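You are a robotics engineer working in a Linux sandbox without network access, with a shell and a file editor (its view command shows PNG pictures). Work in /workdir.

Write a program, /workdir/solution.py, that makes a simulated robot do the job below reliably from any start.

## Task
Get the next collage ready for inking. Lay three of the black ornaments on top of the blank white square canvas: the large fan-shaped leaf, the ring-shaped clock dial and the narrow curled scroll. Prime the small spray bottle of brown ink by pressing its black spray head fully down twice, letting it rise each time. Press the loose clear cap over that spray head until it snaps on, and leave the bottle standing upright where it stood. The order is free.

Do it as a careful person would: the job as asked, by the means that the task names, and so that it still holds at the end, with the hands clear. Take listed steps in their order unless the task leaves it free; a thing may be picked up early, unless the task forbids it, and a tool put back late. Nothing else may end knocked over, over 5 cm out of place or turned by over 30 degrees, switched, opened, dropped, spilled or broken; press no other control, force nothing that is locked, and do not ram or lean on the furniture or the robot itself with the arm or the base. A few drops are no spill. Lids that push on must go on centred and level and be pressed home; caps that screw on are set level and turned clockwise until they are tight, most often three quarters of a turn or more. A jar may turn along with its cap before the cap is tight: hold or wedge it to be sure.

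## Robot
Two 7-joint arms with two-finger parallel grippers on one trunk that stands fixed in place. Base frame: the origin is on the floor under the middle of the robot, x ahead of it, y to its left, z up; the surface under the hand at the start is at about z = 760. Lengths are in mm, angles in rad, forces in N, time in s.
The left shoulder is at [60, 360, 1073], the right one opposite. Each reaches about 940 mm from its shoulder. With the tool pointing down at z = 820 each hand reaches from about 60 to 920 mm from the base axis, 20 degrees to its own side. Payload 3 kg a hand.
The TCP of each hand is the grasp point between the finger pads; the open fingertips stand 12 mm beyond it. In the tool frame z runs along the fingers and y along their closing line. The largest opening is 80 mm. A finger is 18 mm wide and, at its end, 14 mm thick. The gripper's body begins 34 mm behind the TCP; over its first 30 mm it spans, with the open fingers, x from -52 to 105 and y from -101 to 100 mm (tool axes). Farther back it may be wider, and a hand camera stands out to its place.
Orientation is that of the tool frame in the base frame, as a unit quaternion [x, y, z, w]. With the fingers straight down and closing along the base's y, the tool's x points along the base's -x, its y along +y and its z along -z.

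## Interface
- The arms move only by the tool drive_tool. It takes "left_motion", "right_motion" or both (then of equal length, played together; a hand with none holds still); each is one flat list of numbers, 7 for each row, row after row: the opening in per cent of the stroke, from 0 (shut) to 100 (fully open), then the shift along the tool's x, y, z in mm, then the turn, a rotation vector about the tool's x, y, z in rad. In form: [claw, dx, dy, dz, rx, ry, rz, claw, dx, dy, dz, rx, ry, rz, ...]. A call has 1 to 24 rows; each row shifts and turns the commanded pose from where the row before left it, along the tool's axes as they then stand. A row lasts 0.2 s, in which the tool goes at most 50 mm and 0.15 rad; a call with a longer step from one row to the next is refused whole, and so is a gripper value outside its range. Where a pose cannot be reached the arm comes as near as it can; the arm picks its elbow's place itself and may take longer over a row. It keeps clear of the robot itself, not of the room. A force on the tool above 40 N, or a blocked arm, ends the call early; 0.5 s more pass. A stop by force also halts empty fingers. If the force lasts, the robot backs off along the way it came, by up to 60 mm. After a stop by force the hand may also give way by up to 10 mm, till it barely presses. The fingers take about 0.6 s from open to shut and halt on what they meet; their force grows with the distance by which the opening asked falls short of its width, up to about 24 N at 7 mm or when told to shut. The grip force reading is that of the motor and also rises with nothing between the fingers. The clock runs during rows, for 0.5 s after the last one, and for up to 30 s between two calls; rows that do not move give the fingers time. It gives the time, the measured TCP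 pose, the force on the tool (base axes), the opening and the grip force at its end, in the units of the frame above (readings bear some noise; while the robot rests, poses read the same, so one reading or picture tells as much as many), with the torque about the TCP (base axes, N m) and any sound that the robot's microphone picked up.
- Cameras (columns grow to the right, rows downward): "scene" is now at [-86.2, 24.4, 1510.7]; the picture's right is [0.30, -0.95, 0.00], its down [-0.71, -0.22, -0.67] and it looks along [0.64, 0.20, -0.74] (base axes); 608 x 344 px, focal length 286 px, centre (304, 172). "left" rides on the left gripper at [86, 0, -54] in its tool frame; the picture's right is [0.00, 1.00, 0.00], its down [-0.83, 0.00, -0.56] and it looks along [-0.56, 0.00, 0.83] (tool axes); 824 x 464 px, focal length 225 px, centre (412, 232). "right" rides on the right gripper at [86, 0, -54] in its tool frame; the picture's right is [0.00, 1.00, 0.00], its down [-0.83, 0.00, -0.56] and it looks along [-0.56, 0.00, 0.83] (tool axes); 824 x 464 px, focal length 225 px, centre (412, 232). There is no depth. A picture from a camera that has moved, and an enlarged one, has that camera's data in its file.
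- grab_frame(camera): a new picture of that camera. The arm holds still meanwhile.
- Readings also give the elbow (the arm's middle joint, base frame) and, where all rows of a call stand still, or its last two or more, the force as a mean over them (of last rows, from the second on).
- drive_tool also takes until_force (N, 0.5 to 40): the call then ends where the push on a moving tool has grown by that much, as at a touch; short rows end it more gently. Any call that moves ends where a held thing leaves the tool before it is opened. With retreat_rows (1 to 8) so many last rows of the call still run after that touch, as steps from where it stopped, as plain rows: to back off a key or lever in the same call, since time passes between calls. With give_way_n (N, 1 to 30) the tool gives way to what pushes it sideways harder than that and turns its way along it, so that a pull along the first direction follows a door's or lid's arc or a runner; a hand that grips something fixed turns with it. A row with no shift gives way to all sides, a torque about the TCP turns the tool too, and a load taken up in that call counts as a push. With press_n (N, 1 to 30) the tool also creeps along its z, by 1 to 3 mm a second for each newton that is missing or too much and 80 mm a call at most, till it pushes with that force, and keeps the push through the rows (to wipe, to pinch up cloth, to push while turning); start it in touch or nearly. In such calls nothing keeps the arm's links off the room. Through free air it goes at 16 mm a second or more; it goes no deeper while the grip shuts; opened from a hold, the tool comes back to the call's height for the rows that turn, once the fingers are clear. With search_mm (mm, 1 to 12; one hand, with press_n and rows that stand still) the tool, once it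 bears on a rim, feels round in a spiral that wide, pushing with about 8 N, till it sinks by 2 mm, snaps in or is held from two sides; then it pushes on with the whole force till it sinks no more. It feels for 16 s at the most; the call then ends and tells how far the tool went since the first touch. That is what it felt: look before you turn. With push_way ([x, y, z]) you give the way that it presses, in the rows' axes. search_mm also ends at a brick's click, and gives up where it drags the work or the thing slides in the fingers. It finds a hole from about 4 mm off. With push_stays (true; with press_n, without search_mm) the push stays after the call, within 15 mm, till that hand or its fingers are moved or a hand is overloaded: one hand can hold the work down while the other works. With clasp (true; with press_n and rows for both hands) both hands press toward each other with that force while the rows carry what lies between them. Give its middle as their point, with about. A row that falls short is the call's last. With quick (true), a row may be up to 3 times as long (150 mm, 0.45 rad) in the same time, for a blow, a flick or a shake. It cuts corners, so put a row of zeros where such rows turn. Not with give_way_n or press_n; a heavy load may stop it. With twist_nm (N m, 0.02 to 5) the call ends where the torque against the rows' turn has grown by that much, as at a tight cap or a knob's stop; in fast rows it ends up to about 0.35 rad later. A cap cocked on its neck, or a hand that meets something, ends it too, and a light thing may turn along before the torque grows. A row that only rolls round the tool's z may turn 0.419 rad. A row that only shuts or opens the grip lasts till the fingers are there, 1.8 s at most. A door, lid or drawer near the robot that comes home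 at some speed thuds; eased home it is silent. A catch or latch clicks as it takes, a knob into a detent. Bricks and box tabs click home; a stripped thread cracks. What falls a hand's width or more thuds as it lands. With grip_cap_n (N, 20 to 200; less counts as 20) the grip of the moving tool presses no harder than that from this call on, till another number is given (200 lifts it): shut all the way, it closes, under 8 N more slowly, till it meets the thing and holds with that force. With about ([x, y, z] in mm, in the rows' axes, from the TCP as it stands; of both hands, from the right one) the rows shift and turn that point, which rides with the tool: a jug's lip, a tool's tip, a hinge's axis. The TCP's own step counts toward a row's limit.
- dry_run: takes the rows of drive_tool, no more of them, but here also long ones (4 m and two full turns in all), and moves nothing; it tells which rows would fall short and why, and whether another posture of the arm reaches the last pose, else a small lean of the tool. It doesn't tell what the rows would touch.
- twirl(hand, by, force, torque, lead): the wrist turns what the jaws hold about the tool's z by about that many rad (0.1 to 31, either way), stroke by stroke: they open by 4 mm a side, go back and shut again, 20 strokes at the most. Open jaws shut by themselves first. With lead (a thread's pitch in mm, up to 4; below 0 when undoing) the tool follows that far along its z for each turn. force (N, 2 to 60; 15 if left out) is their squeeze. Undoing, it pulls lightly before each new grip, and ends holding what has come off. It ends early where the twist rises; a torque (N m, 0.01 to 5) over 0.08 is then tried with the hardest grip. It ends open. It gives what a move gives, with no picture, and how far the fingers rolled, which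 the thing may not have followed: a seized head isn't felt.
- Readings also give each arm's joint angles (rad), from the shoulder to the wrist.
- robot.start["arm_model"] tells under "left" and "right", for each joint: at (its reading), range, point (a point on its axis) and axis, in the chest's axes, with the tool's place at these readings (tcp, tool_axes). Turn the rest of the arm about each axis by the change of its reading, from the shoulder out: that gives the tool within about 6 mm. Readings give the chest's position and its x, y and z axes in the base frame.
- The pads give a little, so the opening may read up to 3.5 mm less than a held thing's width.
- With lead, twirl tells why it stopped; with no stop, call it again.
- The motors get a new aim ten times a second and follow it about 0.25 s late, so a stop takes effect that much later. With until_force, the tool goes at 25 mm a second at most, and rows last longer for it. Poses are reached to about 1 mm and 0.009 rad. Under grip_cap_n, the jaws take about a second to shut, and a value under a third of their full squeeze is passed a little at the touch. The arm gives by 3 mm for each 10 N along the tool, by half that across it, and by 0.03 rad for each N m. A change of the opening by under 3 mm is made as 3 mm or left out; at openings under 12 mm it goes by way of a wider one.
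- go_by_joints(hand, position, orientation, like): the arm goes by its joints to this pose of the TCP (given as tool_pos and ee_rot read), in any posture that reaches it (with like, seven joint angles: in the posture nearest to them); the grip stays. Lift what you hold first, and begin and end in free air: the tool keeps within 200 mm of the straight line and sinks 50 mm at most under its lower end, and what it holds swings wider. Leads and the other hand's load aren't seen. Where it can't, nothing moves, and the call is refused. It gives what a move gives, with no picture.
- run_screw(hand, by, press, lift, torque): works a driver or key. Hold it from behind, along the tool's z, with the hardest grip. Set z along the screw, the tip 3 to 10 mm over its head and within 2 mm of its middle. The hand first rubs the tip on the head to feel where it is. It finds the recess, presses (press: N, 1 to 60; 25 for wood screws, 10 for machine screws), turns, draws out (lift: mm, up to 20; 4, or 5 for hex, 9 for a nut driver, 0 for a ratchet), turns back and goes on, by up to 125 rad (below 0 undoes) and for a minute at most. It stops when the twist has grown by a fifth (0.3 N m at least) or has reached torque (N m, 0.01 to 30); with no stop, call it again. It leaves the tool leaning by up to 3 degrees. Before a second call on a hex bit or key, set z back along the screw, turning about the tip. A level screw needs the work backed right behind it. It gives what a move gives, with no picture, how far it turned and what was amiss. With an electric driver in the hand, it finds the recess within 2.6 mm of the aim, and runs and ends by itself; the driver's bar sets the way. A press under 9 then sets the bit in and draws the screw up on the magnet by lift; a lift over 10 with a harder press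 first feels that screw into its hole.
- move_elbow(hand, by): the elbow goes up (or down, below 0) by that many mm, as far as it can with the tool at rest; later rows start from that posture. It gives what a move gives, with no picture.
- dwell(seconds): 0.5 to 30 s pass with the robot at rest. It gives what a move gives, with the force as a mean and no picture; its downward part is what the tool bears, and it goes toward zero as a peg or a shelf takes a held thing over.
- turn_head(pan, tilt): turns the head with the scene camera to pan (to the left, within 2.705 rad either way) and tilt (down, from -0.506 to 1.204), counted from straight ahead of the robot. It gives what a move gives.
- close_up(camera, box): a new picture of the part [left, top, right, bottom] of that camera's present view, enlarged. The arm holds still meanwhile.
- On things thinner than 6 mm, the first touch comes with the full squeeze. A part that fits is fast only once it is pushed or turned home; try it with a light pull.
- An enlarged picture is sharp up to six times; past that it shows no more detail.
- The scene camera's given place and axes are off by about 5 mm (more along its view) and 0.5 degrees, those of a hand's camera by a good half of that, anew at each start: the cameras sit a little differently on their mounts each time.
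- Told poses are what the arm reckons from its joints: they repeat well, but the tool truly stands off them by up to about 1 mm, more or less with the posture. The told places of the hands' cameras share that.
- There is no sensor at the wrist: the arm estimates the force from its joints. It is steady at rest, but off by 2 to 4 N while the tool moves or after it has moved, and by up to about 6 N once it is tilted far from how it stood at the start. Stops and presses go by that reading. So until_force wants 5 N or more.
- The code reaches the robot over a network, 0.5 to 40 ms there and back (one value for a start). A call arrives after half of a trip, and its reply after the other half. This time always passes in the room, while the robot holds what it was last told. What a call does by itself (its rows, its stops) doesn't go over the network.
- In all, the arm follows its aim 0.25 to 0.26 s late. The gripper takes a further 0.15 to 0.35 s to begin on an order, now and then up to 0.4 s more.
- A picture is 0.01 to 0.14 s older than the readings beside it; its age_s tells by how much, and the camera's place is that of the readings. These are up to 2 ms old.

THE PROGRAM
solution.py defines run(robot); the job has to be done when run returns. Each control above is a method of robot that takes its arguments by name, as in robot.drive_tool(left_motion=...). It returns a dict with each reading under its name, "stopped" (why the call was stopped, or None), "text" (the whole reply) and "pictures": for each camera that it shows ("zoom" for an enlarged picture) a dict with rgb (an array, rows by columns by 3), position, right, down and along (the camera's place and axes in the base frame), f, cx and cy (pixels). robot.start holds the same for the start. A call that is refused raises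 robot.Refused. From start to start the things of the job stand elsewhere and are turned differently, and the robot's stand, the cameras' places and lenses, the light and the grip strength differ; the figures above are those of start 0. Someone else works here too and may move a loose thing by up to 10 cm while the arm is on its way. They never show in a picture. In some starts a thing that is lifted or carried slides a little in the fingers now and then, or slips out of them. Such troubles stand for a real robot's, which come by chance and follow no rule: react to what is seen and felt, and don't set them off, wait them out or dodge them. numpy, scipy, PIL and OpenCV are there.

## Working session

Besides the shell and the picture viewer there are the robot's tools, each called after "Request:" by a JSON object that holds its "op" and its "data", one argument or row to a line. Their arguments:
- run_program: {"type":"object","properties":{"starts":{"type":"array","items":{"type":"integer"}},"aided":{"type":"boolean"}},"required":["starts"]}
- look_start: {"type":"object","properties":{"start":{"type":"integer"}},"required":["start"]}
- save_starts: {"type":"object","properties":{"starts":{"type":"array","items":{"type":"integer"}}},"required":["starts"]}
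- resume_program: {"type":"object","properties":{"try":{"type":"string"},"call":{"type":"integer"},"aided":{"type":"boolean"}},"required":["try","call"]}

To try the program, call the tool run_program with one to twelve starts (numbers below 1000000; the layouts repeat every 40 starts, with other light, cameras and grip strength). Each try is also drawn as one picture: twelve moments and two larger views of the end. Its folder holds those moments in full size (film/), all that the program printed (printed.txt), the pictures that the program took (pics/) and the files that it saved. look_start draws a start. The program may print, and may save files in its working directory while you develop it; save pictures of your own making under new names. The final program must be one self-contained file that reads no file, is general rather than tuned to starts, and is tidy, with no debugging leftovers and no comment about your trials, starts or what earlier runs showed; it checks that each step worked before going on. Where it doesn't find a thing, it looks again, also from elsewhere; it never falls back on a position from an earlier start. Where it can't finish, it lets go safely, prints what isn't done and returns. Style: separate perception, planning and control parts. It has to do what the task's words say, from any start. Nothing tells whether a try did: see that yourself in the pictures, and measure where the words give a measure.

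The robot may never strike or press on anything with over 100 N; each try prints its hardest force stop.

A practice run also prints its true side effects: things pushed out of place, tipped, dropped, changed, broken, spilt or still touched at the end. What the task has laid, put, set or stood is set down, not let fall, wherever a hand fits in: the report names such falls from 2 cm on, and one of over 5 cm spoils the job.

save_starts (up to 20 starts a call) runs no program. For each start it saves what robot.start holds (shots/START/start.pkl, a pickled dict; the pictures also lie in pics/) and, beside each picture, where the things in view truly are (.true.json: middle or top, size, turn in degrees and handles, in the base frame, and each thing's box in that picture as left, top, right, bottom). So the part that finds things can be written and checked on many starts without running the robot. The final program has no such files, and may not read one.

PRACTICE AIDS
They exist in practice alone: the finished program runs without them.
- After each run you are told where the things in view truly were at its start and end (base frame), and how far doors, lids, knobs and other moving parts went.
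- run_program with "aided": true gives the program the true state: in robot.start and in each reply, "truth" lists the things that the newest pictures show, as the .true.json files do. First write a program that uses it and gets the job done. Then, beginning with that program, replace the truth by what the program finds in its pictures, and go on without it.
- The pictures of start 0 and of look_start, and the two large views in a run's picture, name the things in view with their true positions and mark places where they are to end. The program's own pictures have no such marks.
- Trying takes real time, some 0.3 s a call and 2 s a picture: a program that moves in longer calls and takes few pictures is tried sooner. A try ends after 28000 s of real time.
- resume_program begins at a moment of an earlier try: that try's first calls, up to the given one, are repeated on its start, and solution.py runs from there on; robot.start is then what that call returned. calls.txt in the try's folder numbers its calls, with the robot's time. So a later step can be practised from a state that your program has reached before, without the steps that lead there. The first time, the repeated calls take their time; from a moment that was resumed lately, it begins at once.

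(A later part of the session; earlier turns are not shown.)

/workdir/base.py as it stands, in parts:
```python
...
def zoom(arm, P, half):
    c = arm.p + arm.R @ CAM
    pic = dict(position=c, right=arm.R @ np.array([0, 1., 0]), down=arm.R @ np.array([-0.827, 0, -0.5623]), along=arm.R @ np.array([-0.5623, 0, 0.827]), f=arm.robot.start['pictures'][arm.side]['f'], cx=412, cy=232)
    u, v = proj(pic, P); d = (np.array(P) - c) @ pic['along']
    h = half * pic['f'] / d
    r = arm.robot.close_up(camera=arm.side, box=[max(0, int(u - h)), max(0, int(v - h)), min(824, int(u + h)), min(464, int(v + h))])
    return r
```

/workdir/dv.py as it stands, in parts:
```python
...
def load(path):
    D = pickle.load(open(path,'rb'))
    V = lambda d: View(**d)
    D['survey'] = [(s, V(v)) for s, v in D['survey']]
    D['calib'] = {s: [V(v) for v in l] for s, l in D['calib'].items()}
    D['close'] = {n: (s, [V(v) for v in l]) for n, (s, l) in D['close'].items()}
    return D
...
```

```bash
cd /workdir && cat $(ls -d runs/016*)/log.txt | cut -c1-200
```

```text
18 calib [ 0.64 -0.61  0.11 -0.    0.    0.  ] 3793 0.15
43    [truth] paper blossom [800.0, -125.0, 783.0] -> [852.0, -76.0, 783.0] 0
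46    [truth] paper blossom [852.0, -76.0, 783.0] -> [800.0, -125.0, 783.0] 0
53 calib [-0.85 -0.11  6.67 -0.01  0.    0.  ] 5033 0.18
67 search bottle [(2.67, array([420., -69.])), (0.4, array([ 649., -208.])), (0.39, array([839., 197.]))]
73 disc [420.02 -69.15 836.  ] 13.21 0.92 ('true', [420.0, -70.0, 797.0], -90.0, 0)
75 still bottle [(1.13, array([1.4, 0.2]))]
78 still bottle [(2.96, array([1.6, 0.2]))]
80   pump [-2.9  0. ] [419.6 -69.2 879.2] []
80   pump [-2.  -0.7] [420.  -69.3 878.3] []
81   pump [-0.5 -0.6] [420.2 -69.3 876.8] []
82   pump [-0.1  1.1] [420.2 -69.2 876.4] []
82   pump [-0.1  5.6] [419.5 -68.8 876.4] []
83   pump [0.4 6.4] [419.9 -69.3 875.9] []
84   pump [1.  8.6] [419.7 -68.6 875.3] []
84   pump [ 1.9 10.3] [420.  -69.  874.4] []
85    !! right [419.8, -68.8, 873.9] None ['heard: click']
85   pump [ 2.4 12. ] [419.8 -68.8 873.9] ['heard: click']
86   pump [ 3.1 13. ] [419.9 -68.8 873.2] ['heard: click']
87   pump [ 3.5 13.9] [419.8 -69.2 872.8] ['heard: click']
87   pump [ 4.3 15.3] [419.9 -69.1 872. ] ['heard: click']
88   pump [ 4.9 16.8] [419.9 -69.  871.4] ['heard: click']
89   pump [ 5.1 20.5] [420.  -69.  871.2] ['heard: click']
90   pump [ 5.1 23.2] [419.9 -68.9 871.2] ['heard: click']
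90   pump [ 5.2 25.4] [419.9 -69.  871.1] ['heard: click']
98   pump [-3.5  0. ] [419.6 -69.  879.8] ['heard: click']
98   pump [-2.6  1. ] [419.7 -68.9 878.9] ['heard: click']
99   pump [-0.7  0.4] [419.2 -69.5 877. ] ['heard: click']
100   pump [-0.2  2.1] [420.4 -69.  876.5] ['heard: click']
101   pump [-0.2  5.5] [419.9 -68.6 876.5] ['heard: click']
101   pump [0.3 6.5] [419.6 -69.  876. ] ['heard: click']
102   pump [1.2 8.6] [420.3 -68.8 875.1] ['heard: click']
103   pump [1.6 9.4] [419.9 -68.7 874.7] ['heard: click']
104    !! right [420.0, -68.6, 874.2] None ['heard: click']
104   pump [ 2.1 10.7] [420.  -68.6 874.2] ['heard: click', 'heard: click']
104   pump [ 2.9 11.8] [419.8 -68.8 873.4] ['heard: click', 'heard: click']
105   pump [ 3.6 14.7] [420.  -69.  872.7] ['heard: click', 'heard: click']
106   pump [ 4.  15.3] [419.6 -68.9 872.3] ['heard: click', 'heard: click']
106   pump [ 4.6 17.2] [420.1 -68.9 871.7] ['heard: click', 'heard: click']
107   pump [ 5.  20.5] [420.  -68.8 871.3] ['heard: click', 'heard: click']
108   pump [ 5.  23.2] [420.  -68.9 871.3] ['heard: click', 'heard: click']
108   pump [ 5.  25.3] [419.6 -68.8 871.3] ['heard: click', 'heard: click']
109   pump [ 5.1 28.2] [420.  -68.9 871.2] ['heard: click', 'heard: click']
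117 disc [419.44 -69.12 836.  ] 13.22 0.92 ('true', [419.0, -70.0, 797.0], -90.0, 0)
119 still bottle [(0.65, array([ 1.4, -0.5]))]
119 search cap [(1.95, array([ 390., -169.])), (1.05, array([ 499., -301.])), (0.95, array([ 559., -499.]))]
124 disc [ 390.59 -169.22  790.  ] 11.20 0.82 ('true', [390.0, -170.0, 775.0], -90.0, 0)
129 still cap [(0.97, array([-0.1, -1.4])), (0.77, array([17.4, 63.7]))]
134 cap in hand [-0.43  0.   24.8 ] 24.10
137    [truth] brown ink mister clear overcap [390.0, -170.0, 775.0] -> [418.0, -70.0, 919.0] 0
137 still bottle [(2.76, array([0.7, 0.2]))]
147 rim -0.82 [ 0.68  0.94 -0.  ] -1.50
152 entered 0.92 [ 0.72  0.56 -0.  ] 16.80 ['heard: click', 'heard: click']
157    [truth] brown ink mister clear overcap [418.0, -70.0, 919.0] -> [450.0, 11.0, 963.0] 0
157 disc [420.27 -69.03 836.  ] 13.23 0.92 ('true', [420.0, -70.0, 797.0], -90.0, 0)
158    [truth] brown ink mister clear overcap [450.0, 11.0, 963.0] -> [423.0, -64.0, 963.0] 0
158 still bottle [(2.54, array([0.3, 0.8]))]
160    [truth] brown ink mister clear overcap [423.0, -64.0, 963.0] -> [420.0, -70.0, 919.0] 0
160 still bottle [(2.73, array([0.3, 0.6]))]
170 rim -0.63 [-0.36  0.51  0.  ] 0.80
175 entered 5.63 [ 0.2  -0.02 -0.  ] 8.00 ['heard: click', 'heard: click']
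180    !! right [420.6, -68.9, 865.0] None ['heard: snap']
180 pressed 8.43 23.50 ['heard: click', 'heard: click', 'heard: snap']
185 search canvas [(0.82, array([335., 102.])), (0.46, array([782., 397.])), (0.44, array([752., 115.]))]
189    [truth] brown ink mister clear overcap [420.0, -70.0, 919.0] -> [419.0, -72.0, 856.0] 0
189 canvas (array([334. , 103.5, 777. ]), 2.0, 0.8118066191673279) ('true', [334.0, 102.0, 768.0], 2.0, 0)
189 search dial [(0.53, array([662., 187.])), (0.35, array([579., 220.])), (0.33, array([564., -62.]))]
210 glance dial (array([662.2, 186.1, 763. ]), 0.6539032484107982)
212    [truth] scalloped mini frame [868.0, 216.0, 763.0] -> [879.0, 117.0, 763.0] 0
214 ornament dial (array([662.1 , 186.47, 760.88]), array([-0.56,  0.46]), 0.6747077527789038) ('true', [662.0, 187.0, 763.0], 10.0, 1)
214 search leaf [(0.64, array([681., 127.])), (0.37, array([205., -86.])), (0.36, array([201.,  98.]))]
222    [truth] scalloped mini frame [879.0, 117.0, 763.0] -> [868.0, 216.0, 763.0] 0
222 glance leaf (array([680.69, 126.75, 763.  ]), 0.7963944840530036)
224    [truth] scalloped mini frame [868.0, 216.0, 763.0] -> [879.0, 117.0, 763.0] 0
226 ornament leaf (array([680.7 , 126.77, 761.9 ]), array([ 1.45, -1.67]), 0.7922572094678025) ('true', [682.0, 122.0, 764.0], -90.0, 0)
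226 search scroll [(0.61, array([700.,  44.])), (0.43, array([664., 139.])), (0.42, array([ 571., -414.]))]
241 glance scroll (array([700.59,  42.19, 763.  ]), 0.7719067639966025)
245 ornament scroll (array([700.69,  42.11, 762.59]), array([-1.3 ,  0.99]), 0.7729905252165976) ('true', [700.0, 42.0, 763.0], -90.0, 0)
248 glance dial (array([662.21, 186.32, 760.88]), 0.6872552508319374)
252 ornament dial (array([662.19, 186.39, 760.85]), array([-1.77,  2.02]), 0.6855070187888089) ('true', [662.0, 187.0, 763.0], 10.0, 1)
252 pick dial 0.06 left [662.2  186.4  771.65] 5.24 0.00 57.58 172.08
257 again (array([-0.11, -0.29,  0.  ]), 0.6213117186571597)
261 touch True [ 0.7  -0.5   2.55] 761.90 0.50
262 backed 762.80 -0.80
263    !! left [687.7, 193.1, 933.6] stopped in row 1 (left hand): the force on the tool passed its limit at 2402 N (the readings are from after the stop); the commanded pose is now the measured one [
263 gripped 0.00 57.58 921.30 -34.00
264    !! left [696.6, 196.7, 947.0] stopped in row 1 (left hand): the arm was blocked; the commanded pose is now the measured one ['heard: thud, thud, thud, thud']
264 TROUBLE lay the left arm was stopped: stopped in row 1 (left hand): the arm was blocked; the commanded pose is now the measured one
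267    [truth] acanthus leaf ornament [682.0, 122.0, 764.0] -> [1010.0, -303.0, 767.0] 10
267    [truth] clock dial ornament [662.0, 187.0, 763.0] -> [435.0, -363.0, 806.0] 81
267    [truth] scroll ornament [700.0, 42.0, 763.0] -> [910.0, -601.0, 762.0] 0
267    [truth] stout mushroom cut-out [709.0, 269.0, 761.0] -> [741.0, 266.0, 761.0] 2
267    [truth] tall mushroom cut-out [734.0, 274.0, 761.0] -> [765.0, 272.0, 760.0] 0
267    [truth] scalloped mini frame [879.0, 117.0, 763.0] -> [886.0, 134.0, 762.0] 0
267    [truth] scalloped mini frame [886.0, 134.0, 762.0] -> [981.0, 192.0, 762.0] 0
267    [truth] thin toadstool cut-out [769.0, 285.0, 761.0] -> [975.0, 255.0, 761.0] 178
267    [truth] water mister [788.0, 53.0, 776.0] -> [955.0, -87.0, 780.0] 80
267    [truth] label cut-out [795.0, 277.0, 762.0] -> [993.0, 247.0, 760.0] 180
267 glance dial (array([695.38, 156.52, 760.85]), 0.01203359548621543)
270    [truth] scalloped mini frame [981.0, 192.0, 762.0] -> [886.0, 134.0, 762.0] 0
270    [truth] scalloped mini frame [886.0, 134.0, 762.0] -> [981.0, 192.0, 762.0] 0
270 search dial [(0.14, array([900., 122.])), (0.14, array([875., 127.])), (0.12, array([948., 184.]))]
270 search dial [(0.53, array([662., 187.])), (0.35, array([579., 220.])), (0.33, array([564., -62.]))]
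280    [truth] scalloped mini frame [981.0, 192.0, 762.0] -> [886.0, 134.0, 762.0] 0
280    [truth] scalloped mini frame [886.0, 134.0, 762.0] -> [981.0, 192.0, 762.0] 0
280 glance dial (array([685.95, 154.75, 763.  ]), 0.012998015263851522)
282    [truth] scalloped mini frame [981.0, 192.0, 762.0] -> [886.0, 134.0, 762.0] 0
282    [truth] scalloped mini frame [886.0, 134.0, 762.0] -> [981.0, 192.0, 762.0] 0
282    [truth] filigree diamond ornament [650.0, -210.0, 762.0] -> [665.0, -211.0, 761.0] 0
282 glance dial (array([555.44, 176.58, 763.  ]), 0.016685183923629818)
285    [truth] silicone craft mat [725.0, -10.0, 760.0] -> [641.0, -374.0, 796.0] 9
285    [truth] paint-stained paper sheet [684.0, 80.0, 762.0] -> [544.0, -380.0, 803.0] None
285    [truth] brown ink mister [419.0, -72.0, 797.0] -> [354.0, -193.0, 775.0] 91
285    [truth] brown ink mister clear overcap [419.0, -72.0, 856.0] -> [312.0, -235.0, 774.0] 91
285    [truth] gold wax tin lid [826.0, -234.0, 778.0] -> [899.0, -282.0, 793.0] 20
285    [truth] gold wax tin [826.0, -234.0, 770.0] -> [899.0, -280.0, 787.0] 20
285    [truth] keyhole ornament [650.0, -150.0, 763.0] -> [893.0, -325.0, 777.0] 171
285 glance dial (array([539.74, -99.82, 763.  ]), 0.051981988827264736)
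289    [truth] scalloped mini frame [981.0, 192.0, 762.0] -> [886.0, 134.0, 762.0] 0
289 search dial [(0.07, array([387., 161.])), (0.07, array([397.,  65.]))]
293 search dial [(0.15, array([882., 144.])), (0.12, array([946., 183.]))]
297    [truth] scalloped mini frame [886.0, 134.0, 762.0] -> [981.0, 192.0, 762.0] 0
297 search dial [(0.13, array([949., 183.])), (0.13, array([857., 136.]))]
302    [truth] scalloped mini frame [981.0, 192.0, 762.0] -> [886.0, 134.0, 762.0] 0
302    [truth] scalloped mini frame [886.0, 134.0, 762.0] -> [981.0, 192.0, 762.0] 0
302 search dial [(0.14, array([865., 133.])), (0.14, array([ 880., -137.]))]
307 search dial [(0.09, array([204., 448.])), (0.09, array([501., -78.]))]
311 search dial [(0.19, array([ 434., -295.])), (0.14, array([ 457., -277.]))]
315    [truth] trinket dish [593.0, 371.0, 782.0] -> [775.0, 691.0, 782.0] 0
315 search dial [(0.08, array([595., 596.])), (0.06, array([755., 274.]))]
319    [truth] tiny paper flower [761.0, 275.0, 763.0] -> [920.0, 437.0, 762.0] 0
319 search dial [(0.12, array([854., 150.])), (0.1, array([861., 106.]))]
324 search dial [(0.17, array([ 618., -243.])), (0.17, array([ 549., -213.]))]
342    [truth] water mister pump collar [791.0, 45.0, 776.0] -> [963.0, -91.0, 782.0] 80
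342    [truth] paper blossom [800.0, -125.0, 783.0] -> [974.0, -97.0, 764.0] 180
342    [truth] water mister clear overcap [810.0, -1.0, 775.0] -> [1005.0, -115.0, 791.0] 80
342    [truth] water mister spray head [811.0, -4.0, 775.0] -> [1008.0, -116.0, 792.0] None
342 search dial [(0.17, array([ 582., -235.])), (0.17, array([ 547., -213.]))]
353 search dial [(0.07, array([617., 449.])), (0.07, array([195., 457.]))]
359 search dial [(0.18, array([ 446., -275.])), (0.16, array([ 613., -220.]))]
378 search dial [(0.08, array([200., 228.])), (0.08, array([200., 275.]))]
382 search dial [(0.13, array([ 369., -189.])), (0.1, array([ 343., -234.]))]
393 search dial [(0.06, array([619., 449.])), (0.06, array([195., 495.]))]
399 search dial [(0.23, array([ 444., -344.])), (0.17, array([ 462., -278.]))]
413    [truth] felt wax dauber [550.0, -480.0, 793.0] -> [505.0, -566.0, 774.0] 96
413 search dial [(0.25, array([ 399., -322.])), (0.17, array([ 606., -216.]))]
417    [truth] paper hydrangea [829.0, -139.0, 782.0] -> [990.0, -206.0, 763.0] 0
417 search dial [(0.23, array([ 525., -528.])), (0.16, array([ 604., -229.]))]
421 search dial [(0.22, array([ 412., -331.])), (0.17, array([ 360., -459.]))]
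436 search dial [(0.21, array([ 441., -319.])), (0.19, array([ 404., -451.]))]
451    [truth] teal ink mister [580.0, -380.0, 797.0] -> [740.0, -750.0, 777.0] 86
451    [truth] teal ink mister pump collar [580.0, -380.0, 806.0] -> [733.0, -757.0, 777.0] 86
451 search dial [(0.21, array([ 554., -493.])), (0.15, array([ 815., -376.]))]
454 search dial [(0.21, array([ 527., -494.])), (0.17, array([ 615., -577.]))]
458 search dial [(0.27, array([ 583., -493.])), (0.18, array([ 362., -428.]))]
462    [truth] teal ink mister clear overcap [580.0, -380.0, 856.0] -> [700.0, -794.0, 780.0] 86
462    [truth] teal ink mister spray head [580.0, -380.0, 859.0] -> [698.0, -796.0, 780.0] None
462 glance dial (array([ 548.84, -474.93,  763.  ]), 0.2761928346924012)
466 ornament dial (array([ 549.31, -474.72,  762.23]), array([-15.95,  14.31]), 0.27385196269533535) ('true', [435.0, -363.0, 806.0], 127.0, 81)
470 search dial [(0.22, array([ 436., -303.])), (0.2, array([ 398., -428.]))]
470 TROUBLE lay the dial was not found
482    [truth] scalloped mini frame [981.0, 192.0, 762.0] -> [886.0, 134.0, 762.0] 0
482    [truth] scalloped mini frame [886.0, 134.0, 762.0] -> [981.0, 192.0, 762.0] 0
482 glance dial (array([692.9 , 152.4 , 760.85]), 0.009580171805187956)
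484    [truth] scalloped mini frame [981.0, 192.0, 762.0] -> [886.0, 134.0, 762.0] 0
484    [truth] scalloped mini frame [886.0, 134.0, 762.0] -> [981.0, 192.0, 762.0] 0
484 search dial [(0.15, array([882., 143.])), (0.15, array([900., 122.])), (0.13, array([849., 130.]))]
484 search dial [(0.53, array([662., 187.])), (0.35, array([579., 220.])), (0.33, array([564., -62.]))]
496    [truth] scalloped mini frame [981.0, 192.0, 762.0] -> [886.0, 134.0, 762.0] 0
496    [truth] scalloped mini frame [886.0, 134.0, 762.0] -> [981.0, 192.0, 762.0] 0
496 glance dial (array([675.39, 185.22, 763.  ]), 0.013505092933069191)
498    [truth] scalloped mini frame [981.0, 192.0, 762.0] -> [886.0, 134.0, 762.0] 0
498 glance dial (array([543.  , 220.41, 763.  ]), 0.013190016654052115)
501 glance dial (array([545.96, -95.9 , 763.  ]), 0.07713187846490702)
504 search dial [(0.14, array([898., 125.])), (0.14, array([873., 144.]))]
508 search dial [(0.1, array([863., 116.])), (0.09, array([893.,  96.]))]
513 search dial [(0.15, array([901., 122.])), (0.15, array([883., 143.]))]
516    [truth] scalloped mini frame [886.0, 134.0, 762.0] -> [981.0, 192.0, 762.0] 0
516 search dial [(0.14, array([865., 132.])), (0.14, array([901., 121.]))]
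521 search dial [(0.09, array([199., 424.])), (0.08, array([691., 327.]))]
525 search dial [(0.09, array([ 511., -104.])), (0.08, array([539., -80.]))]
530 search dial [(0.09, array([600., 595.])), (0.07, array([593., 473.]))]
534 search dial [(0.1, array([842., 582.])), (0.09, array([819., 559.]))]
539 search dial [(0.16, array([ 626., -229.])), (0.16, array([ 566., -208.]))]
557 search dial [(0.18, array([ 582., -236.])), (0.16, array([ 547., -214.]))]
568 search dial [(0.08, array([194., 458.])), (0.07, array([617., 449.]))]
574 search dial [(0.18, array([ 445., -275.])), (0.15, array([ 633., -236.]))]
594 search dial [(0.07, array([202., 224.])), (0.07, array([201., 169.]))]
597 search dial [(0.13, array([ 369., -189.])), (0.1, array([ 343., -235.]))]
609 search dial [(0.07, array([619., 449.])), (0.06, array([604., 490.]))]
615 search dial [(0.22, array([ 435., -344.])), (0.16, array([ 462., -277.]))]
629 search dial [(0.25, array([ 396., -331.])), (0.16, array([ 430., -268.]))]
< truncated lines 193-1084 >
...w 19 (row 19: the arm would meet the other arm; short by 12.0 mm and 0.035 rad)']
4969 glance scroll (array([ 201.48, -460.57,  763.  ]), 0.40530281847148764)
4970    !! left [378.0, -278.9, 955.2] None ['left hand out of reach, approached as far as the arm can: row 2 (row 2: the arm would meet the other arm; short by 28.0 mm and 0.122 rad)']
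4971    !! left [378.0, -278.9, 955.3] None ['left hand out of reach, approached as far as the arm can: row 2 (row 2: the arm would meet the other arm; short by 36.0 mm and 0.07 rad)']
4971 ornament scroll (array([ 196.29, -465.62,  761.46]), array([35.14, 11.94]), 0.4539607175263662) ('true', [910.0, -601.0, 762.0], -80.0, 0)
4985 glance scroll (array([ 523.43, -343.45,  763.  ]), 0.3270691960097407)
4992 search scroll [(0.22, array([175., 455.])), (0.22, array([175., 380.]))]
5000 search scroll [(0.3, array([ 614., -481.])), (0.3, array([ 634., -369.]))]
5005 glance scroll (array([ 564.02, -486.28,  763.  ]), 0.30490816197163706)
5007 glance scroll (array([ 683.85, -342.4 ,  763.  ]), 0.3793360585471237)
5007 TROUBLE lay the scroll was not found
5021    [truth] paper blossom [1023.0, -173.0, 772.0] -> [974.0, -97.0, 764.0] 180
5021 glance scroll None
5024 search scroll [(0.32, array([ 926., -114.])), (0.29, array([ 884., -108.])), (0.24, array([ 674., -290.]))]
5042    !! right [845.1, -194.9, 943.0] None ['right hand out of reach, approached as far as the arm can: row 10 (row 10: the arm is stretched; short by 25.0 mm and 0.087 rad)']
5042 glance scroll (array([ 928.19, -153.9 ,  763.  ]), 0.20009635179574303)
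5044 glance scroll (array([ 918.85, -100.1 ,  763.  ]), 0.30695436942881194)
5044 search scroll [(0.61, array([700.,  44.])), (0.43, array([664., 139.])), (0.42, array([ 571., -414.]))]
5067 glance scroll None
5070 glance scroll None
5081 glance scroll (array([ 558.37, -394.22,  763.  ]), 0.339192623065348)
5095    [truth] scalloped mini frame [886.0, 134.0, 762.0] -> [981.0, 192.0, 762.0] 0
5095 search scroll [(0.32, array([ 915., -111.])), (0.27, array([ 887., -107.]))]
5112    !! right [842.6, -182.5, 940.7] None ['right hand out of reach, approached as far as the arm can: row 10 (row 10: the arm is stretched; short by 9.0 mm and 0.035 rad)']
5112 glance scroll (array([ 919.08, -151.11,  763.  ]), 0.15931654449328705)
5114 glance scroll (array([ 927.95, -100.76,  763.  ]), 0.30638684928909254)
5117    [truth] scalloped mini frame [981.0, 192.0, 762.0] -> [886.0, 134.0, 762.0] 0
5117 search scroll [(0.21, array([534., -75.])), (0.2, array([407., 130.]))]
5121 search scroll [(0.3, array([ 662., -364.])), (0.28, array([ 901., -259.]))]
5126 glance scroll (array([ 676.27, -337.14,  763.  ]), 0.3521888953007828)
5129 glance scroll (array([ 900.45, -250.55,  763.  ]), 0.32844012038815645)
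5132 search scroll [(0.37, array([ 546., -311.])), (0.37, array([ 497., -355.]))]
5137 glance scroll (array([ 553.38, -292.21,  763.  ]), 0.3929031845154831)
5141 ornament scroll (array([ 555.13, -297.11,  791.95]), array([-17.24,  46.04]), 0.44752101400734845) ('true', [910.0, -601.0, 762.0], -80.0, 0)
5143 glance scroll (array([ 526.14, -333.78,  763.  ]), 0.36212359738752375)
5158 search scroll [(0.33, array([941., 210.])), (0.27, array([852., 160.]))]
5167    !! left [849.5, 231.1, 952.5] None ['left hand out of reach, approached as far as the arm can: row 6 (row 6: the arm is stretched; short by 7.0 mm and 0.14 rad)']
5167    [truth] scalloped mini frame [886.0, 134.0, 762.0] -> [981.0, 192.0, 762.0] 0
5167 glance scroll (array([941.89, 211.23, 763.  ]), 0.33184979166364603)
5169    [truth] scalloped mini frame [981.0, 192.0, 762.0] -> [886.0, 134.0, 762.0] 0
5169    [truth] scalloped mini frame [886.0, 134.0, 762.0] -> [981.0, 192.0, 762.0] 0
5169 glance scroll (array([858.83, 156.44, 763.  ]), 0.25441590848819684)
5172    [truth] scalloped mini frame [981.0, 192.0, 762.0] -> [886.0, 134.0, 762.0] 0
5172 search scroll [(0.08, array([596., 481.])), (0.07, array([621., 475.]))]
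5176 search scroll [(0.34, array([ 310., -236.])), (0.23, array([416., 150.]))]
5179    !! left [343.7, -131.7, 973.8] None ['left hand out of reach, approached as far as the arm can: row 9 (row 9: the arm would meet the other arm; short by 32.0 mm and 0.0 rad)']
5179 glance scroll (array([ 312.57, -234.2 ,  763.  ]), 0.386465267452677)
5180    !! left [342.7, -132.3, 973.8] None ['left hand out of reach, approached as far as the arm can: row 2 (row 2: the arm would meet the other arm; short by 37.0 mm and 0.0 rad)']
5181    !! left [342.8, -132.2, 973.8] None ['left hand out of reach, approached as far as the arm can: row 2 (row 2: the arm would meet the other arm; short by 34.0 mm and 0.0 rad)']
5181 ornament scroll (array([ 313.38, -233.16,  758.59]), array([  7.72, -19.79]), 0.4463636167855856) ('true', [910.0, -601.0, 762.0], -80.0, 0)
5184 search scroll [(0.35, array([ 313., -232.])), (0.32, array([ 497., -344.]))]
5186    !! left [362.8, -160.3, 999.4] None ['left hand out of reach, approached as far as the arm can: row 4 (row 4: the arm would meet the other arm; short by 20.0 mm and 0.0 rad)']
5186 glance scroll (array([ 311.83, -232.31,  763.  ]), 0.4223749856975311)
5187    !! left [362.1, -159.4, 999.2] None ['left hand out of reach, approached as far as the arm can: row 2 (row 2: the arm would meet the other arm; short by 23.0 mm and 0.0 rad)']
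5188    !! left [362.1, -159.4, 999.2] None ['left hand out of reach, approached as far as the arm can: row 2 (row 2: the arm would meet the other arm; short by 40.0 mm and 0.0 rad)']
5188 ornament scroll (array([ 311.88, -232.52,  763.03]), array([-2.06, -5.18]), 0.41626533332203197) ('true', [910.0, -601.0, 762.0], -80.0, 0)
5201 glance scroll (array([ 528.82, -332.34,  763.  ]), 0.37912963790581805)
5204 search scroll [(0.36, array([ 900., -321.])), (0.36, array([ 540., -304.]))]
5214 glance scroll (array([ 898.48, -320.35,  763.  ]), 0.4121371850573016)
5218 ornament scroll (array([ 898.97, -320.83,  779.59]), array([ 21.5, -16.3]), 0.4107770619643678) ('true', [910.0, -601.0, 762.0], -80.0, 0)
5222 glance scroll (array([ 555.44, -294.41,  763.  ]), 0.35563041740248097)
5225 search scroll [(0.38, array([ 497., -333.])), (0.36, array([ 542., -299.]))]
5229 glance scroll (array([ 525.42, -338.48,  763.  ]), 0.3810259893232779)
5234 search scroll [(0.38, array([178., 461.])), (0.32, array([181., 353.]))]
5239    !! right [237.8, 369.9, 963.3] None ['right hand out of reach, approached as far as the arm can: row 8 (row 8: the arm would meet the other arm; short by 40.0 mm and 0.105 rad)']
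5239 glance scroll (array([180.52, 423.43, 763.  ]), 0.4133728681520722)
5240    !! right [237.5, 370.2, 962.7] None ['right hand out of reach, approached as far as the arm can: row 2 (row 2: the arm would meet the other arm; short by 38.0 mm and 0.052 rad)']
5241    !! right [237.6, 370.1, 962.7] None ['right hand out of reach, approached as far as the arm can: row 2 (row 2: the arm would meet the other arm; short by 14.0 mm and 0.105 rad)']
5241 ornament scroll (array([180.18, 403.64, 800.58]), array([-23.19,   7.76]), 0.36478761839899904) ('true', [910.0, -601.0, 762.0], -80.0, 0)
5242    !! right [237.6, 370.1, 962.7] None ['right hand out of reach, approached as far as the arm can: row 2 (row 2: the arm would meet the other arm; short by 41.0 mm and 0.017 rad)']
5242 glance scroll (array([154.97, 401.63, 763.  ]), 0.4494290185160934)
5243    !! right [237.6, 370.1, 962.7] None ['right hand out of reach, approached as far as the arm can: row 2 (row 2: the arm would meet the other arm; short by 35.0 mm and 0.0 rad)']
5246 ornament scroll (array([122.47, 440.97, 757.82]), array([-1.75,  6.04]), 0.44600210756664793) ('true', [910.0, -601.0, 762.0], -80.0, 0)
5251 search scroll [(0.42, array([ 321., -226.])), (0.37, array([ 608., -422.]))]
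5255 glance scroll (array([ 582.87, -396.22,  763.  ]), 0.35110823135808883)
5259 search scroll [(0.36, array([217.,  59.])), (0.34, array([ 180., -152.]))]
5264 glance scroll (array([206.35,  71.89, 763.  ]), 0.31959064419851074)
5279 glance scroll (array([ 169.6 , -128.27,  763.  ]), 0.470357727717629)
5283 ornament scroll (array([ 171.52, -101.75,  747.17]), array([-4.02, 32.82]), 0.44574822574010203) ('true', [910.0, -601.0, 762.0], -80.0, 0)
5290 search scroll [(0.36, array([888., 601.])), (0.33, array([942., 210.]))]
5298 glance scroll (array([849.55, 562.47, 763.  ]), 0.3162091064790716)
5301    !! left [863.8, 393.2, 934.7] None ['left hand out of reach, approached as far as the arm can: row 6 (row 6: the arm is stretched; short by 11.0 mm and 0.017 rad)']
5301 glance scroll (array([942.52, 213.29, 763.  ]), 0.39269706745908745)
5303    !! left [864.9, 382.7, 935.9] None ['left hand out of reach, approached as far as the arm can: row 2 (row 2: the arm is stretched; short by 21.0 mm and 0.052 rad)']
5304    !! left [866.2, 343.5, 935.8] None ['left hand out of reach, approached as far as the arm can: row 3 (row 3: the arm is stretched; short by 40.0 mm and 0.035 rad)']
5304 ornament scroll (array([942.38, 209.87, 760.12]), array([4.09, 3.94]), 0.40254597546811377) ('true', [910.0, -601.0, 762.0], -80.0, 0)
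5308 search scroll [(0.07, array([579., 578.])), (0.06, array([611., 583.]))]
5315 search scroll [(0.35, array([178., 159.])), (0.35, array([ 406., -412.]))]
5332 glance scroll (array([170.04, 133.09, 763.  ]), 0.4387233307656368)
5336 ornament scroll (array([173.54, 134.74, 780.27]), array([ 24.18, -10.27]), 0.3531736050596983) ('true', [910.0, -601.0, 762.0], -80.0, 0)
5342 glance scroll (array([ 408.6 , -364.09,  763.  ]), 0.4233667888515143)
5346 ornament scroll (array([ 440.82, -332.43,  768.67]), array([-11.48,   9.49]), 0.3769479616106949) ('true', [910.0, -601.0, 762.0], -80.0, 0)
5352 search scroll [(0.37, array([188., 141.])), (0.37, array([198., 240.]))]
5357 glance scroll (array([174.3 , 127.55, 763.  ]), 0.47838918720714874)
5361 ornament scroll (array([174.94, 123.78, 787.93]), array([  9.83, -36.83]), 0.3415703289124448) ('true', [910.0, -601.0, 762.0], -80.0, 0)
5363 glance scroll (array([180.51, 206.42, 763.  ]), 0.46786501083982407)
5367 ornament scroll (array([179.05, 181.43, 789.11]), array([11.07,  5.25]), 0.33665318895350976) ('true', [910.0, -601.0, 762.0], -80.0, 0)
5381 search scroll [(0.37, array([191., 451.])), (0.07, array([235., 442.]))]
5397    !! right [220.8, 359.3, 941.1] None ['right hand out of reach, approached as far as the arm can: row 22 (row 22: the arm would meet the other arm; short by 20.0 mm and 0.052 rad)']
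5398 glance scroll (array([180.65, 412.84, 763.  ]), 0.4107285776530768)
5400    !! right [221.1, 359.9, 941.8] None ['right hand out of reach, approached as far as the arm can: row 2 (row 2: the arm would meet the other arm; short by 35.0 mm and 0.035 rad)']
5401 ornament scroll (array([165.8 , 384.88, 766.56]), array([-7.68,  2.23]), 0.382403894032043) ('true', [910.0, -601.0, 762.0], -80.0, 0)
5408 search scroll [(0.34, array([ 902., -310.])), (0.22, array([ 886., -232.]))]
5412 glance scroll (array([ 898.75, -321.31,  763.  ]), 0.4015484309063923)
5416 ornament scroll (array([ 898.82, -321.1 ,  779.75]), array([ 20.91, -14.06]), 0.3952443535316094) ('true', [910.0, -601.0, 762.0], -80.0, 0)
5420 search scroll [(0.34, array([ 505., -313.])), (0.32, array([ 574., -438.]))]
5424 glance scroll (array([ 524.14, -342.4 ,  763.  ]), 0.37688866763140877)
5426 glance scroll (array([ 596.07, -396.47,  763.  ]), 0.40822620737679133)
5430 ornament scroll (array([ 606.93, -372.72,  798.  ]), array([-12.34,   7.23]), 0.27964801608384005) ('true', [910.0, -601.0, 762.0], -80.0, 0)
5448    !! left [404.3, -189.7, 1048.0] None ['left hand out of reach, approached as far as the arm can: row 13 (row 13: the arm would meet the other arm; short by 41.0 mm and 0.017 rad)']
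5448 search scroll [(0.35, array([ 328., -223.])), (0.32, array([ 410., -400.]))]
5451 glance scroll (array([ 329.08, -221.23,  763.  ]), 0.38611469319199176)
5455 ornament scroll (array([ 327.02, -221.48,  782.12]), array([-11.99, -30.5 ]), 0.41470035966978763) ('true', [910.0, -601.0, 762.0], -80.0, 0)
5468 glance scroll (array([ 395.97, -367.14,  763.  ]), 0.3749969625332406)
5470 search scroll [(0.32, array([ 201., -453.])), (0.31, array([ 530., -318.]))]
5485    !! left [362.7, -283.1, 959.4] None ['left hand out of reach, approached as far as the arm can: row 19 (row 19: the arm would meet the other arm; short by 6.0 mm and 0.017 rad)']
5486 glance scroll (array([ 200.56, -459.77,  763.  ]), 0.4120683641648934)
5488    !! left [362.6, -283.1, 959.4] None ['left hand out of reach, approached as far as the arm can: row 2 (row 2: the arm would meet the other arm; short by 27.0 mm and 0.122 rad)']
5488    !! left [362.7, -283.1, 959.4] None ['left hand out of reach, approached as far as the arm can: row 2 (row 2: the arm would meet the other arm; short by 36.0 mm and 0.07 rad)']
5488 ornament scroll (array([ 197.92, -463.45,  763.44]), array([32.15, 11.92]), 0.44681664010325095) ('true', [910.0, -601.0, 762.0], -80.0, 0)
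5503 glance scroll (array([ 558.94, -291.66,  763.  ]), 0.35182175412243727)
5510 search scroll [(0.26, array([175., 459.])), (0.23, array([178., 388.]))]
5524    !! right [253.6, 351.6, 939.4] None ['right hand out of reach, approached as far as the arm can: row 22 (row 22: the arm would meet the other arm; short by 10.0 mm and 0.035 rad)']
5525 glance scroll (array([187.57, 421.22, 763.  ]), 0.3989396081703698)
5526    !! right [253.5, 351.7, 939.9] None ['right hand out of reach, approached as far as the arm can: row 2 (row 2: the arm would meet the other arm; short by 35.0 mm and 0.052 rad)']
5527    !! right [253.5, 351.7, 939.9] None ['right hand out of reach, approached as far as the arm can: row 2 (row 2: the arm would meet the other arm; short by 9.0 mm and 0.087 rad)']
5527 ornament scroll (array([200.32, 396.87, 795.02]), array([-3.89,  3.88]), 0.4101539295729746) ('true', [910.0, -601.0, 762.0], -80.0, 0)
5536 search scroll [(0.38, array([ 212., -406.])), (0.37, array([ 642., -390.]))]
5552    !! left [278.8, -295.5, 945.6] None ['left hand out of reach, approached as far as the arm can: row 19 (row 19: the arm would meet the other arm; short by 31.0 mm and 0.087 rad)']
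5552 glance scroll (array([ 175.23, -357.92,  763.  ]), 0.4235267685016706)
5553    !! left [278.6, -295.1, 945.7] None ['left hand out of reach, approached as far as the arm can: row 2 (row 2: the arm would meet the other arm; short by 12.0 mm and 0.105 rad)']
5554    !! left [278.6, -295.1, 945.8] None ['left hand out of reach, approached as far as the arm can: row 2 (row 2: the arm would meet the other arm; short by 38.0 mm and 0.07 rad)']
5554 ornament scroll (array([ 204.65, -330.38,  773.15]), array([0.24, 7.2 ]), 0.39265725561549625) ('true', [910.0, -601.0, 762.0], -80.0, 0)
5568 glance scroll (array([ 693.1 , -341.68,  763.  ]), 0.3371390835899667)
5568 TROUBLE lay the scroll was not found
5570 end
```

```bash
cd /workdir && awk '$2>250 && $2<266' runs/016_start4/calls.txt | cut -c1-120; python - <<'EOF'
import pickle,glob
V=pickle.load(open('runs/016_start4/views.pkl','rb'))
F=sorted(glob.glob('runs/016_start4/pics/*zoom.png'),key=lambda f:int(f.split('/')[-1].split('_')[0]))
print([(round(v['t']),f.split('/')[-1]) for v,f in zip(V,F) if 245<v['t']<272])
EOF
ls runs/016_start4/film | head -20; du -sh runs/016_start4
```

```text
169 251.6 s drive_tool
170 251.6 s close_up
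171 253.3 s drive_tool
172 257.2 s drive_tool
173 257.2 s close_up
174 259.1 s drive_tool
175 261.1 s drive_tool
176 261.8 s drive_tool
177 263.0 s drive_tool
178 263.7 s drive_tool
179 264.9 s drive_tool
180 265.7 s drive_tool
[(248, '196_zoom.png'), (250, '198_zoom.png'), (252, '201_zoom.png'), (257, '204_zoom.png'), (267, '214_zoom.png'), (270, '216_zoom.png')]
00_0s.png
01_102s.png
02_265s.png
03_525s.png
04_891s.png
05_1358s.png
06_2077s.png
07_2697s.png
08_3315s.png
09_3872s.png
10_4762s.png
11_5570s.png
475M	runs/016_start4
```

```bash
cd /workdir && ls && wc -l p/*.py && cat build.sh && cat p/1_geom.py
```

```text
__pycache__
base.py
build.sh
calib.pkl
dev.py
dv.py
mont.py
p
pics
polys.pkl
runs
shots
solution.py
src
start0
t1.py
t2.py
t3.py
t_orn.py
t_vis.py
tab.py
v
  173 p/1_geom.py
  380 p/2_perc.py
  204 p/3_plan.py
  492 p/4_ctl.py
   25 p/9_dev.py
 1274 total
#!/bin/bash
# build.sh dev|final
cd /workdir
if [ "$1" = final ]; then cat p/[1-5]_*.py | grep -v '#DEV$' > solution.py; else cat p/[1-5]_*.py p/9_dev.py > solution.py; fi
python -m pyflakes solution.py 2>/dev/null; python -m py_compile solution.py
"""Lays three ornaments on the canvas, primes the brown spray bottle and snaps its cap on."""

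from collections import namedtuple
from functools import partial

import cv2
import numpy as np
from scipy import ndimage
from scipy.optimize import least_squares, minimize
from scipy.spatial.transform import Rotation

# ======================================================================
# Geometry (mm, rad, N; base frame unless said otherwise)
# ======================================================================

TABLE_Z = 760.0
WORK_AREA = np.array([170.0, -620.0]), np.array([960.0, 620.0])
CLEAR_Z = TABLE_Z + 170.0                           # with the TCP this high, the hand passes over everything

COLLAR_Z, COLLAR_RADIUS = TABLE_Z + 76.0, 13.2      # the widest black part of the bottle
SPIGOT_Z, SPIGOT_LENGTH = TABLE_Z + 88.0, 7.0       # the part that the cap slides onto
HEAD_Z, HEAD_RADIUS, HEAD_TRAVEL = TABLE_Z + 104.0, 7.2, 5.0
BOTTLE_RADIUS = 15.0
CAP_HEIGHT, CAP_RADIUS = 31.0, 11.2
CAP_TOP_Z = TABLE_Z + CAP_HEIGHT - 1.0

TOOL_DOWN = np.diag([-1.0, 1.0, -1.0])
SHOULDERS = {"left": np.array([60.0, 360.0, 1073.0]), "right": np.array([60.0, -360.0, 1073.0])}
TIP, PAD, FINGER = 12.3, 18.0, 14.0                 # a finger's length beyond the TCP, its width and thickness
STROKE = 80.0


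def turn(vector):
    return Rotation.from_rotvec(vector).as_matrix()


def turn2(angle):
    c, s = np.cos(angle), np.sin(angle)
    return np.array([[c, -s], [s, c]])


def heading(angle):
    return np.array([np.cos(angle), np.sin(angle)])


def wrap(angle):
    return (angle + np.pi) % (2 * np.pi) - np.pi


def at_height(xy, z):
    """Points of the plan (..., 2) lifted to the height z."""
    xy = np.asarray(xy, float)[..., :2]
    return np.concatenate([xy, np.broadcast_to(z, xy.shape[:-1])[..., None]], axis=-1)


def square(centre, half):
    return at_height(centre[:2] + half * np.array([[-1.0, -1.0], [-1.0, 1.0], [1.0, 1.0], [1.0, -1.0]]), centre[2])


class Pose:
    """A tool pose: the TCP, the heading that its camera looks along, and a lean off the vertical."""

    def __init__(self, point, yaw=0.0, lean=(0.0, 0.0)):
        self.point = np.array(point, float)
        self.yaw = float(yaw)
        self.lean = np.array(lean, float)

    @classmethod
    def from_axes(cls, point, axes):
        swing = np.cross([0.0, 0.0, -1.0], axes[:, 2])
        size = np.linalg.norm(swing)
        swing = swing * (np.arctan2(size, -axes[2, 2]) / size if size > 1e-9 else 0.0)
        flat = turn(-swing) @ axes @ TOOL_DOWN
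        return cls(point, np.arctan2(flat[1, 0], flat[0, 0]), swing[:2])

    @classmethod
    def pitched(cls, point, yaw, pitch):
        """A pose that leans about the closing line of the fingers."""
        return cls(point, yaw, pitch * heading(yaw + np.pi / 2))

    @property
    def axes(self):
        return turn([*self.lean, 0.0]) @ turn([0.0, 0.0, self.yaw]) @ TOOL_DOWN

    def moved(self, shift):
        return Pose(self.point + shift, self.yaw, self.lean)

    def raised(self, by):
        return self.moved([0.0, 0.0, by])

    def at_z(self, z):
        return Pose(at_height(self.point, z), self.yaw, self.lean)

    def toward(self, other, share):
        return Pose(self.point + share * (other.point - self.point),
                    self.yaw + share * (other.yaw - self.yaw),
                    self.lean + share * (other.lean - self.lean))


class Patch:
    """A rectangle of the plan as a raster: rows run along x, columns along y."""

    def __init__(self, low, high, step):
        self.low, self.step = np.array(low, float), float(step)
        self.shape = tuple(np.round((np.array(high) - self.low) / step).astype(int) + 1)

    @classmethod
    def around(cls, centre, half, step):
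        return cls(np.array(centre[:2]) - half, np.array(centre[:2]) + half, step)

    def points(self):
        return self.to_plan(np.stack(np.indices(self.shape), axis=-1))

    def to_plan(self, cells):
        return self.low + np.asarray(cells) * self.step

    def to_cells(self, xy):
        return (np.asarray(xy)[..., :2] - self.low) / self.step

    def sample(self, raster, xy, outside=0.0):
        cells = np.moveaxis(self.to_cells(xy), -1, 0)
        return ndimage.map_coordinates(raster, cells, order=1, cval=outside)

    def fill(self, outline):
        raster = np.zeros(self.shape, np.uint8)
        corners = np.round(self.to_cells(outline)[:, ::-1] * 16).astype(np.int32)
        return cv2.fillPoly(raster, [corners], 1, shift=4).astype(bool)


class View:
    """A picture with its camera. The columns of axes are the picture's right, its down and its line of sight."""

    def __init__(self, rgb, position, axes, focal, centre):
        self.rgb, self.position, self.axes = rgb, np.array(position, float), np.array(axes, float)
        self.focal, self.centre = float(focal), np.array(centre, float)

    @classmethod
    def from_picture(cls, picture):
        axes = np.column_stack([picture["right"], picture["down"], picture["along"]])
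        return cls(picture["rgb"], picture["position"], Rotation.from_matrix(axes).as_matrix(),
                   picture["f"], (picture["cx"], picture["cy"]))

    def corrected(self, mount_error):
        """The view with its camera shifted and turned (six numbers, in the camera's own axes)."""
        return View(self.rgb, self.position + self.axes @ mount_error[:3],
                    self.axes @ turn(mount_error[3:]), self.focal, self.centre)

    def project(self, points):
        local = (np.asarray(points, float) - self.position) @ self.axes
        return self.centre + self.focal * local[..., :2] / np.maximum(local[..., 2:], 1e-3)

    def on_plane(self, pixels, z):
        rays = at_height((np.asarray(pixels, float) - self.centre) / self.focal, 1.0) @ self.axes.T
        return self.position[:2] + rays[..., :2] * ((z - self.position[2]) / rays[..., 2:])

    def slide_to(self, points, z):
        """Where the lines of sight through these points meet the level plane z."""
        rays = np.asarray(points, float) - self.position
        return self.position[:2] + rays[..., :2] * ((z - self.position[2]) / rays[..., 2:])

    def sees(self, points, border=1.0):
        pixels = self.project(points)
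        return np.all((pixels > border) & (pixels < np.array(self.rgb.shape[1::-1]) - border), axis=-1)

    def plan(self, patch, z):
        """The picture as it would lie on the level plane z, and where it covers the patch."""
        points = at_height(patch.points(), z)
        pixels = (self.project(points) - 0.5).astype(np.float32)
        source = self.rgb.astype(np.float32)
        shrink = np.median(np.linalg.norm(np.diff(pixels[:, patch.shape[1] // 2], axis=0), axis=-1))
        if shrink > 1.5:
            source = cv2.GaussianBlur(source, (0, 0), min(0.4 * shrink, 5.0))
        return cv2.remap(source, pixels, None, cv2.INTER_LINEAR, borderMode=cv2.BORDER_REPLICATE), self.sees(points)
```

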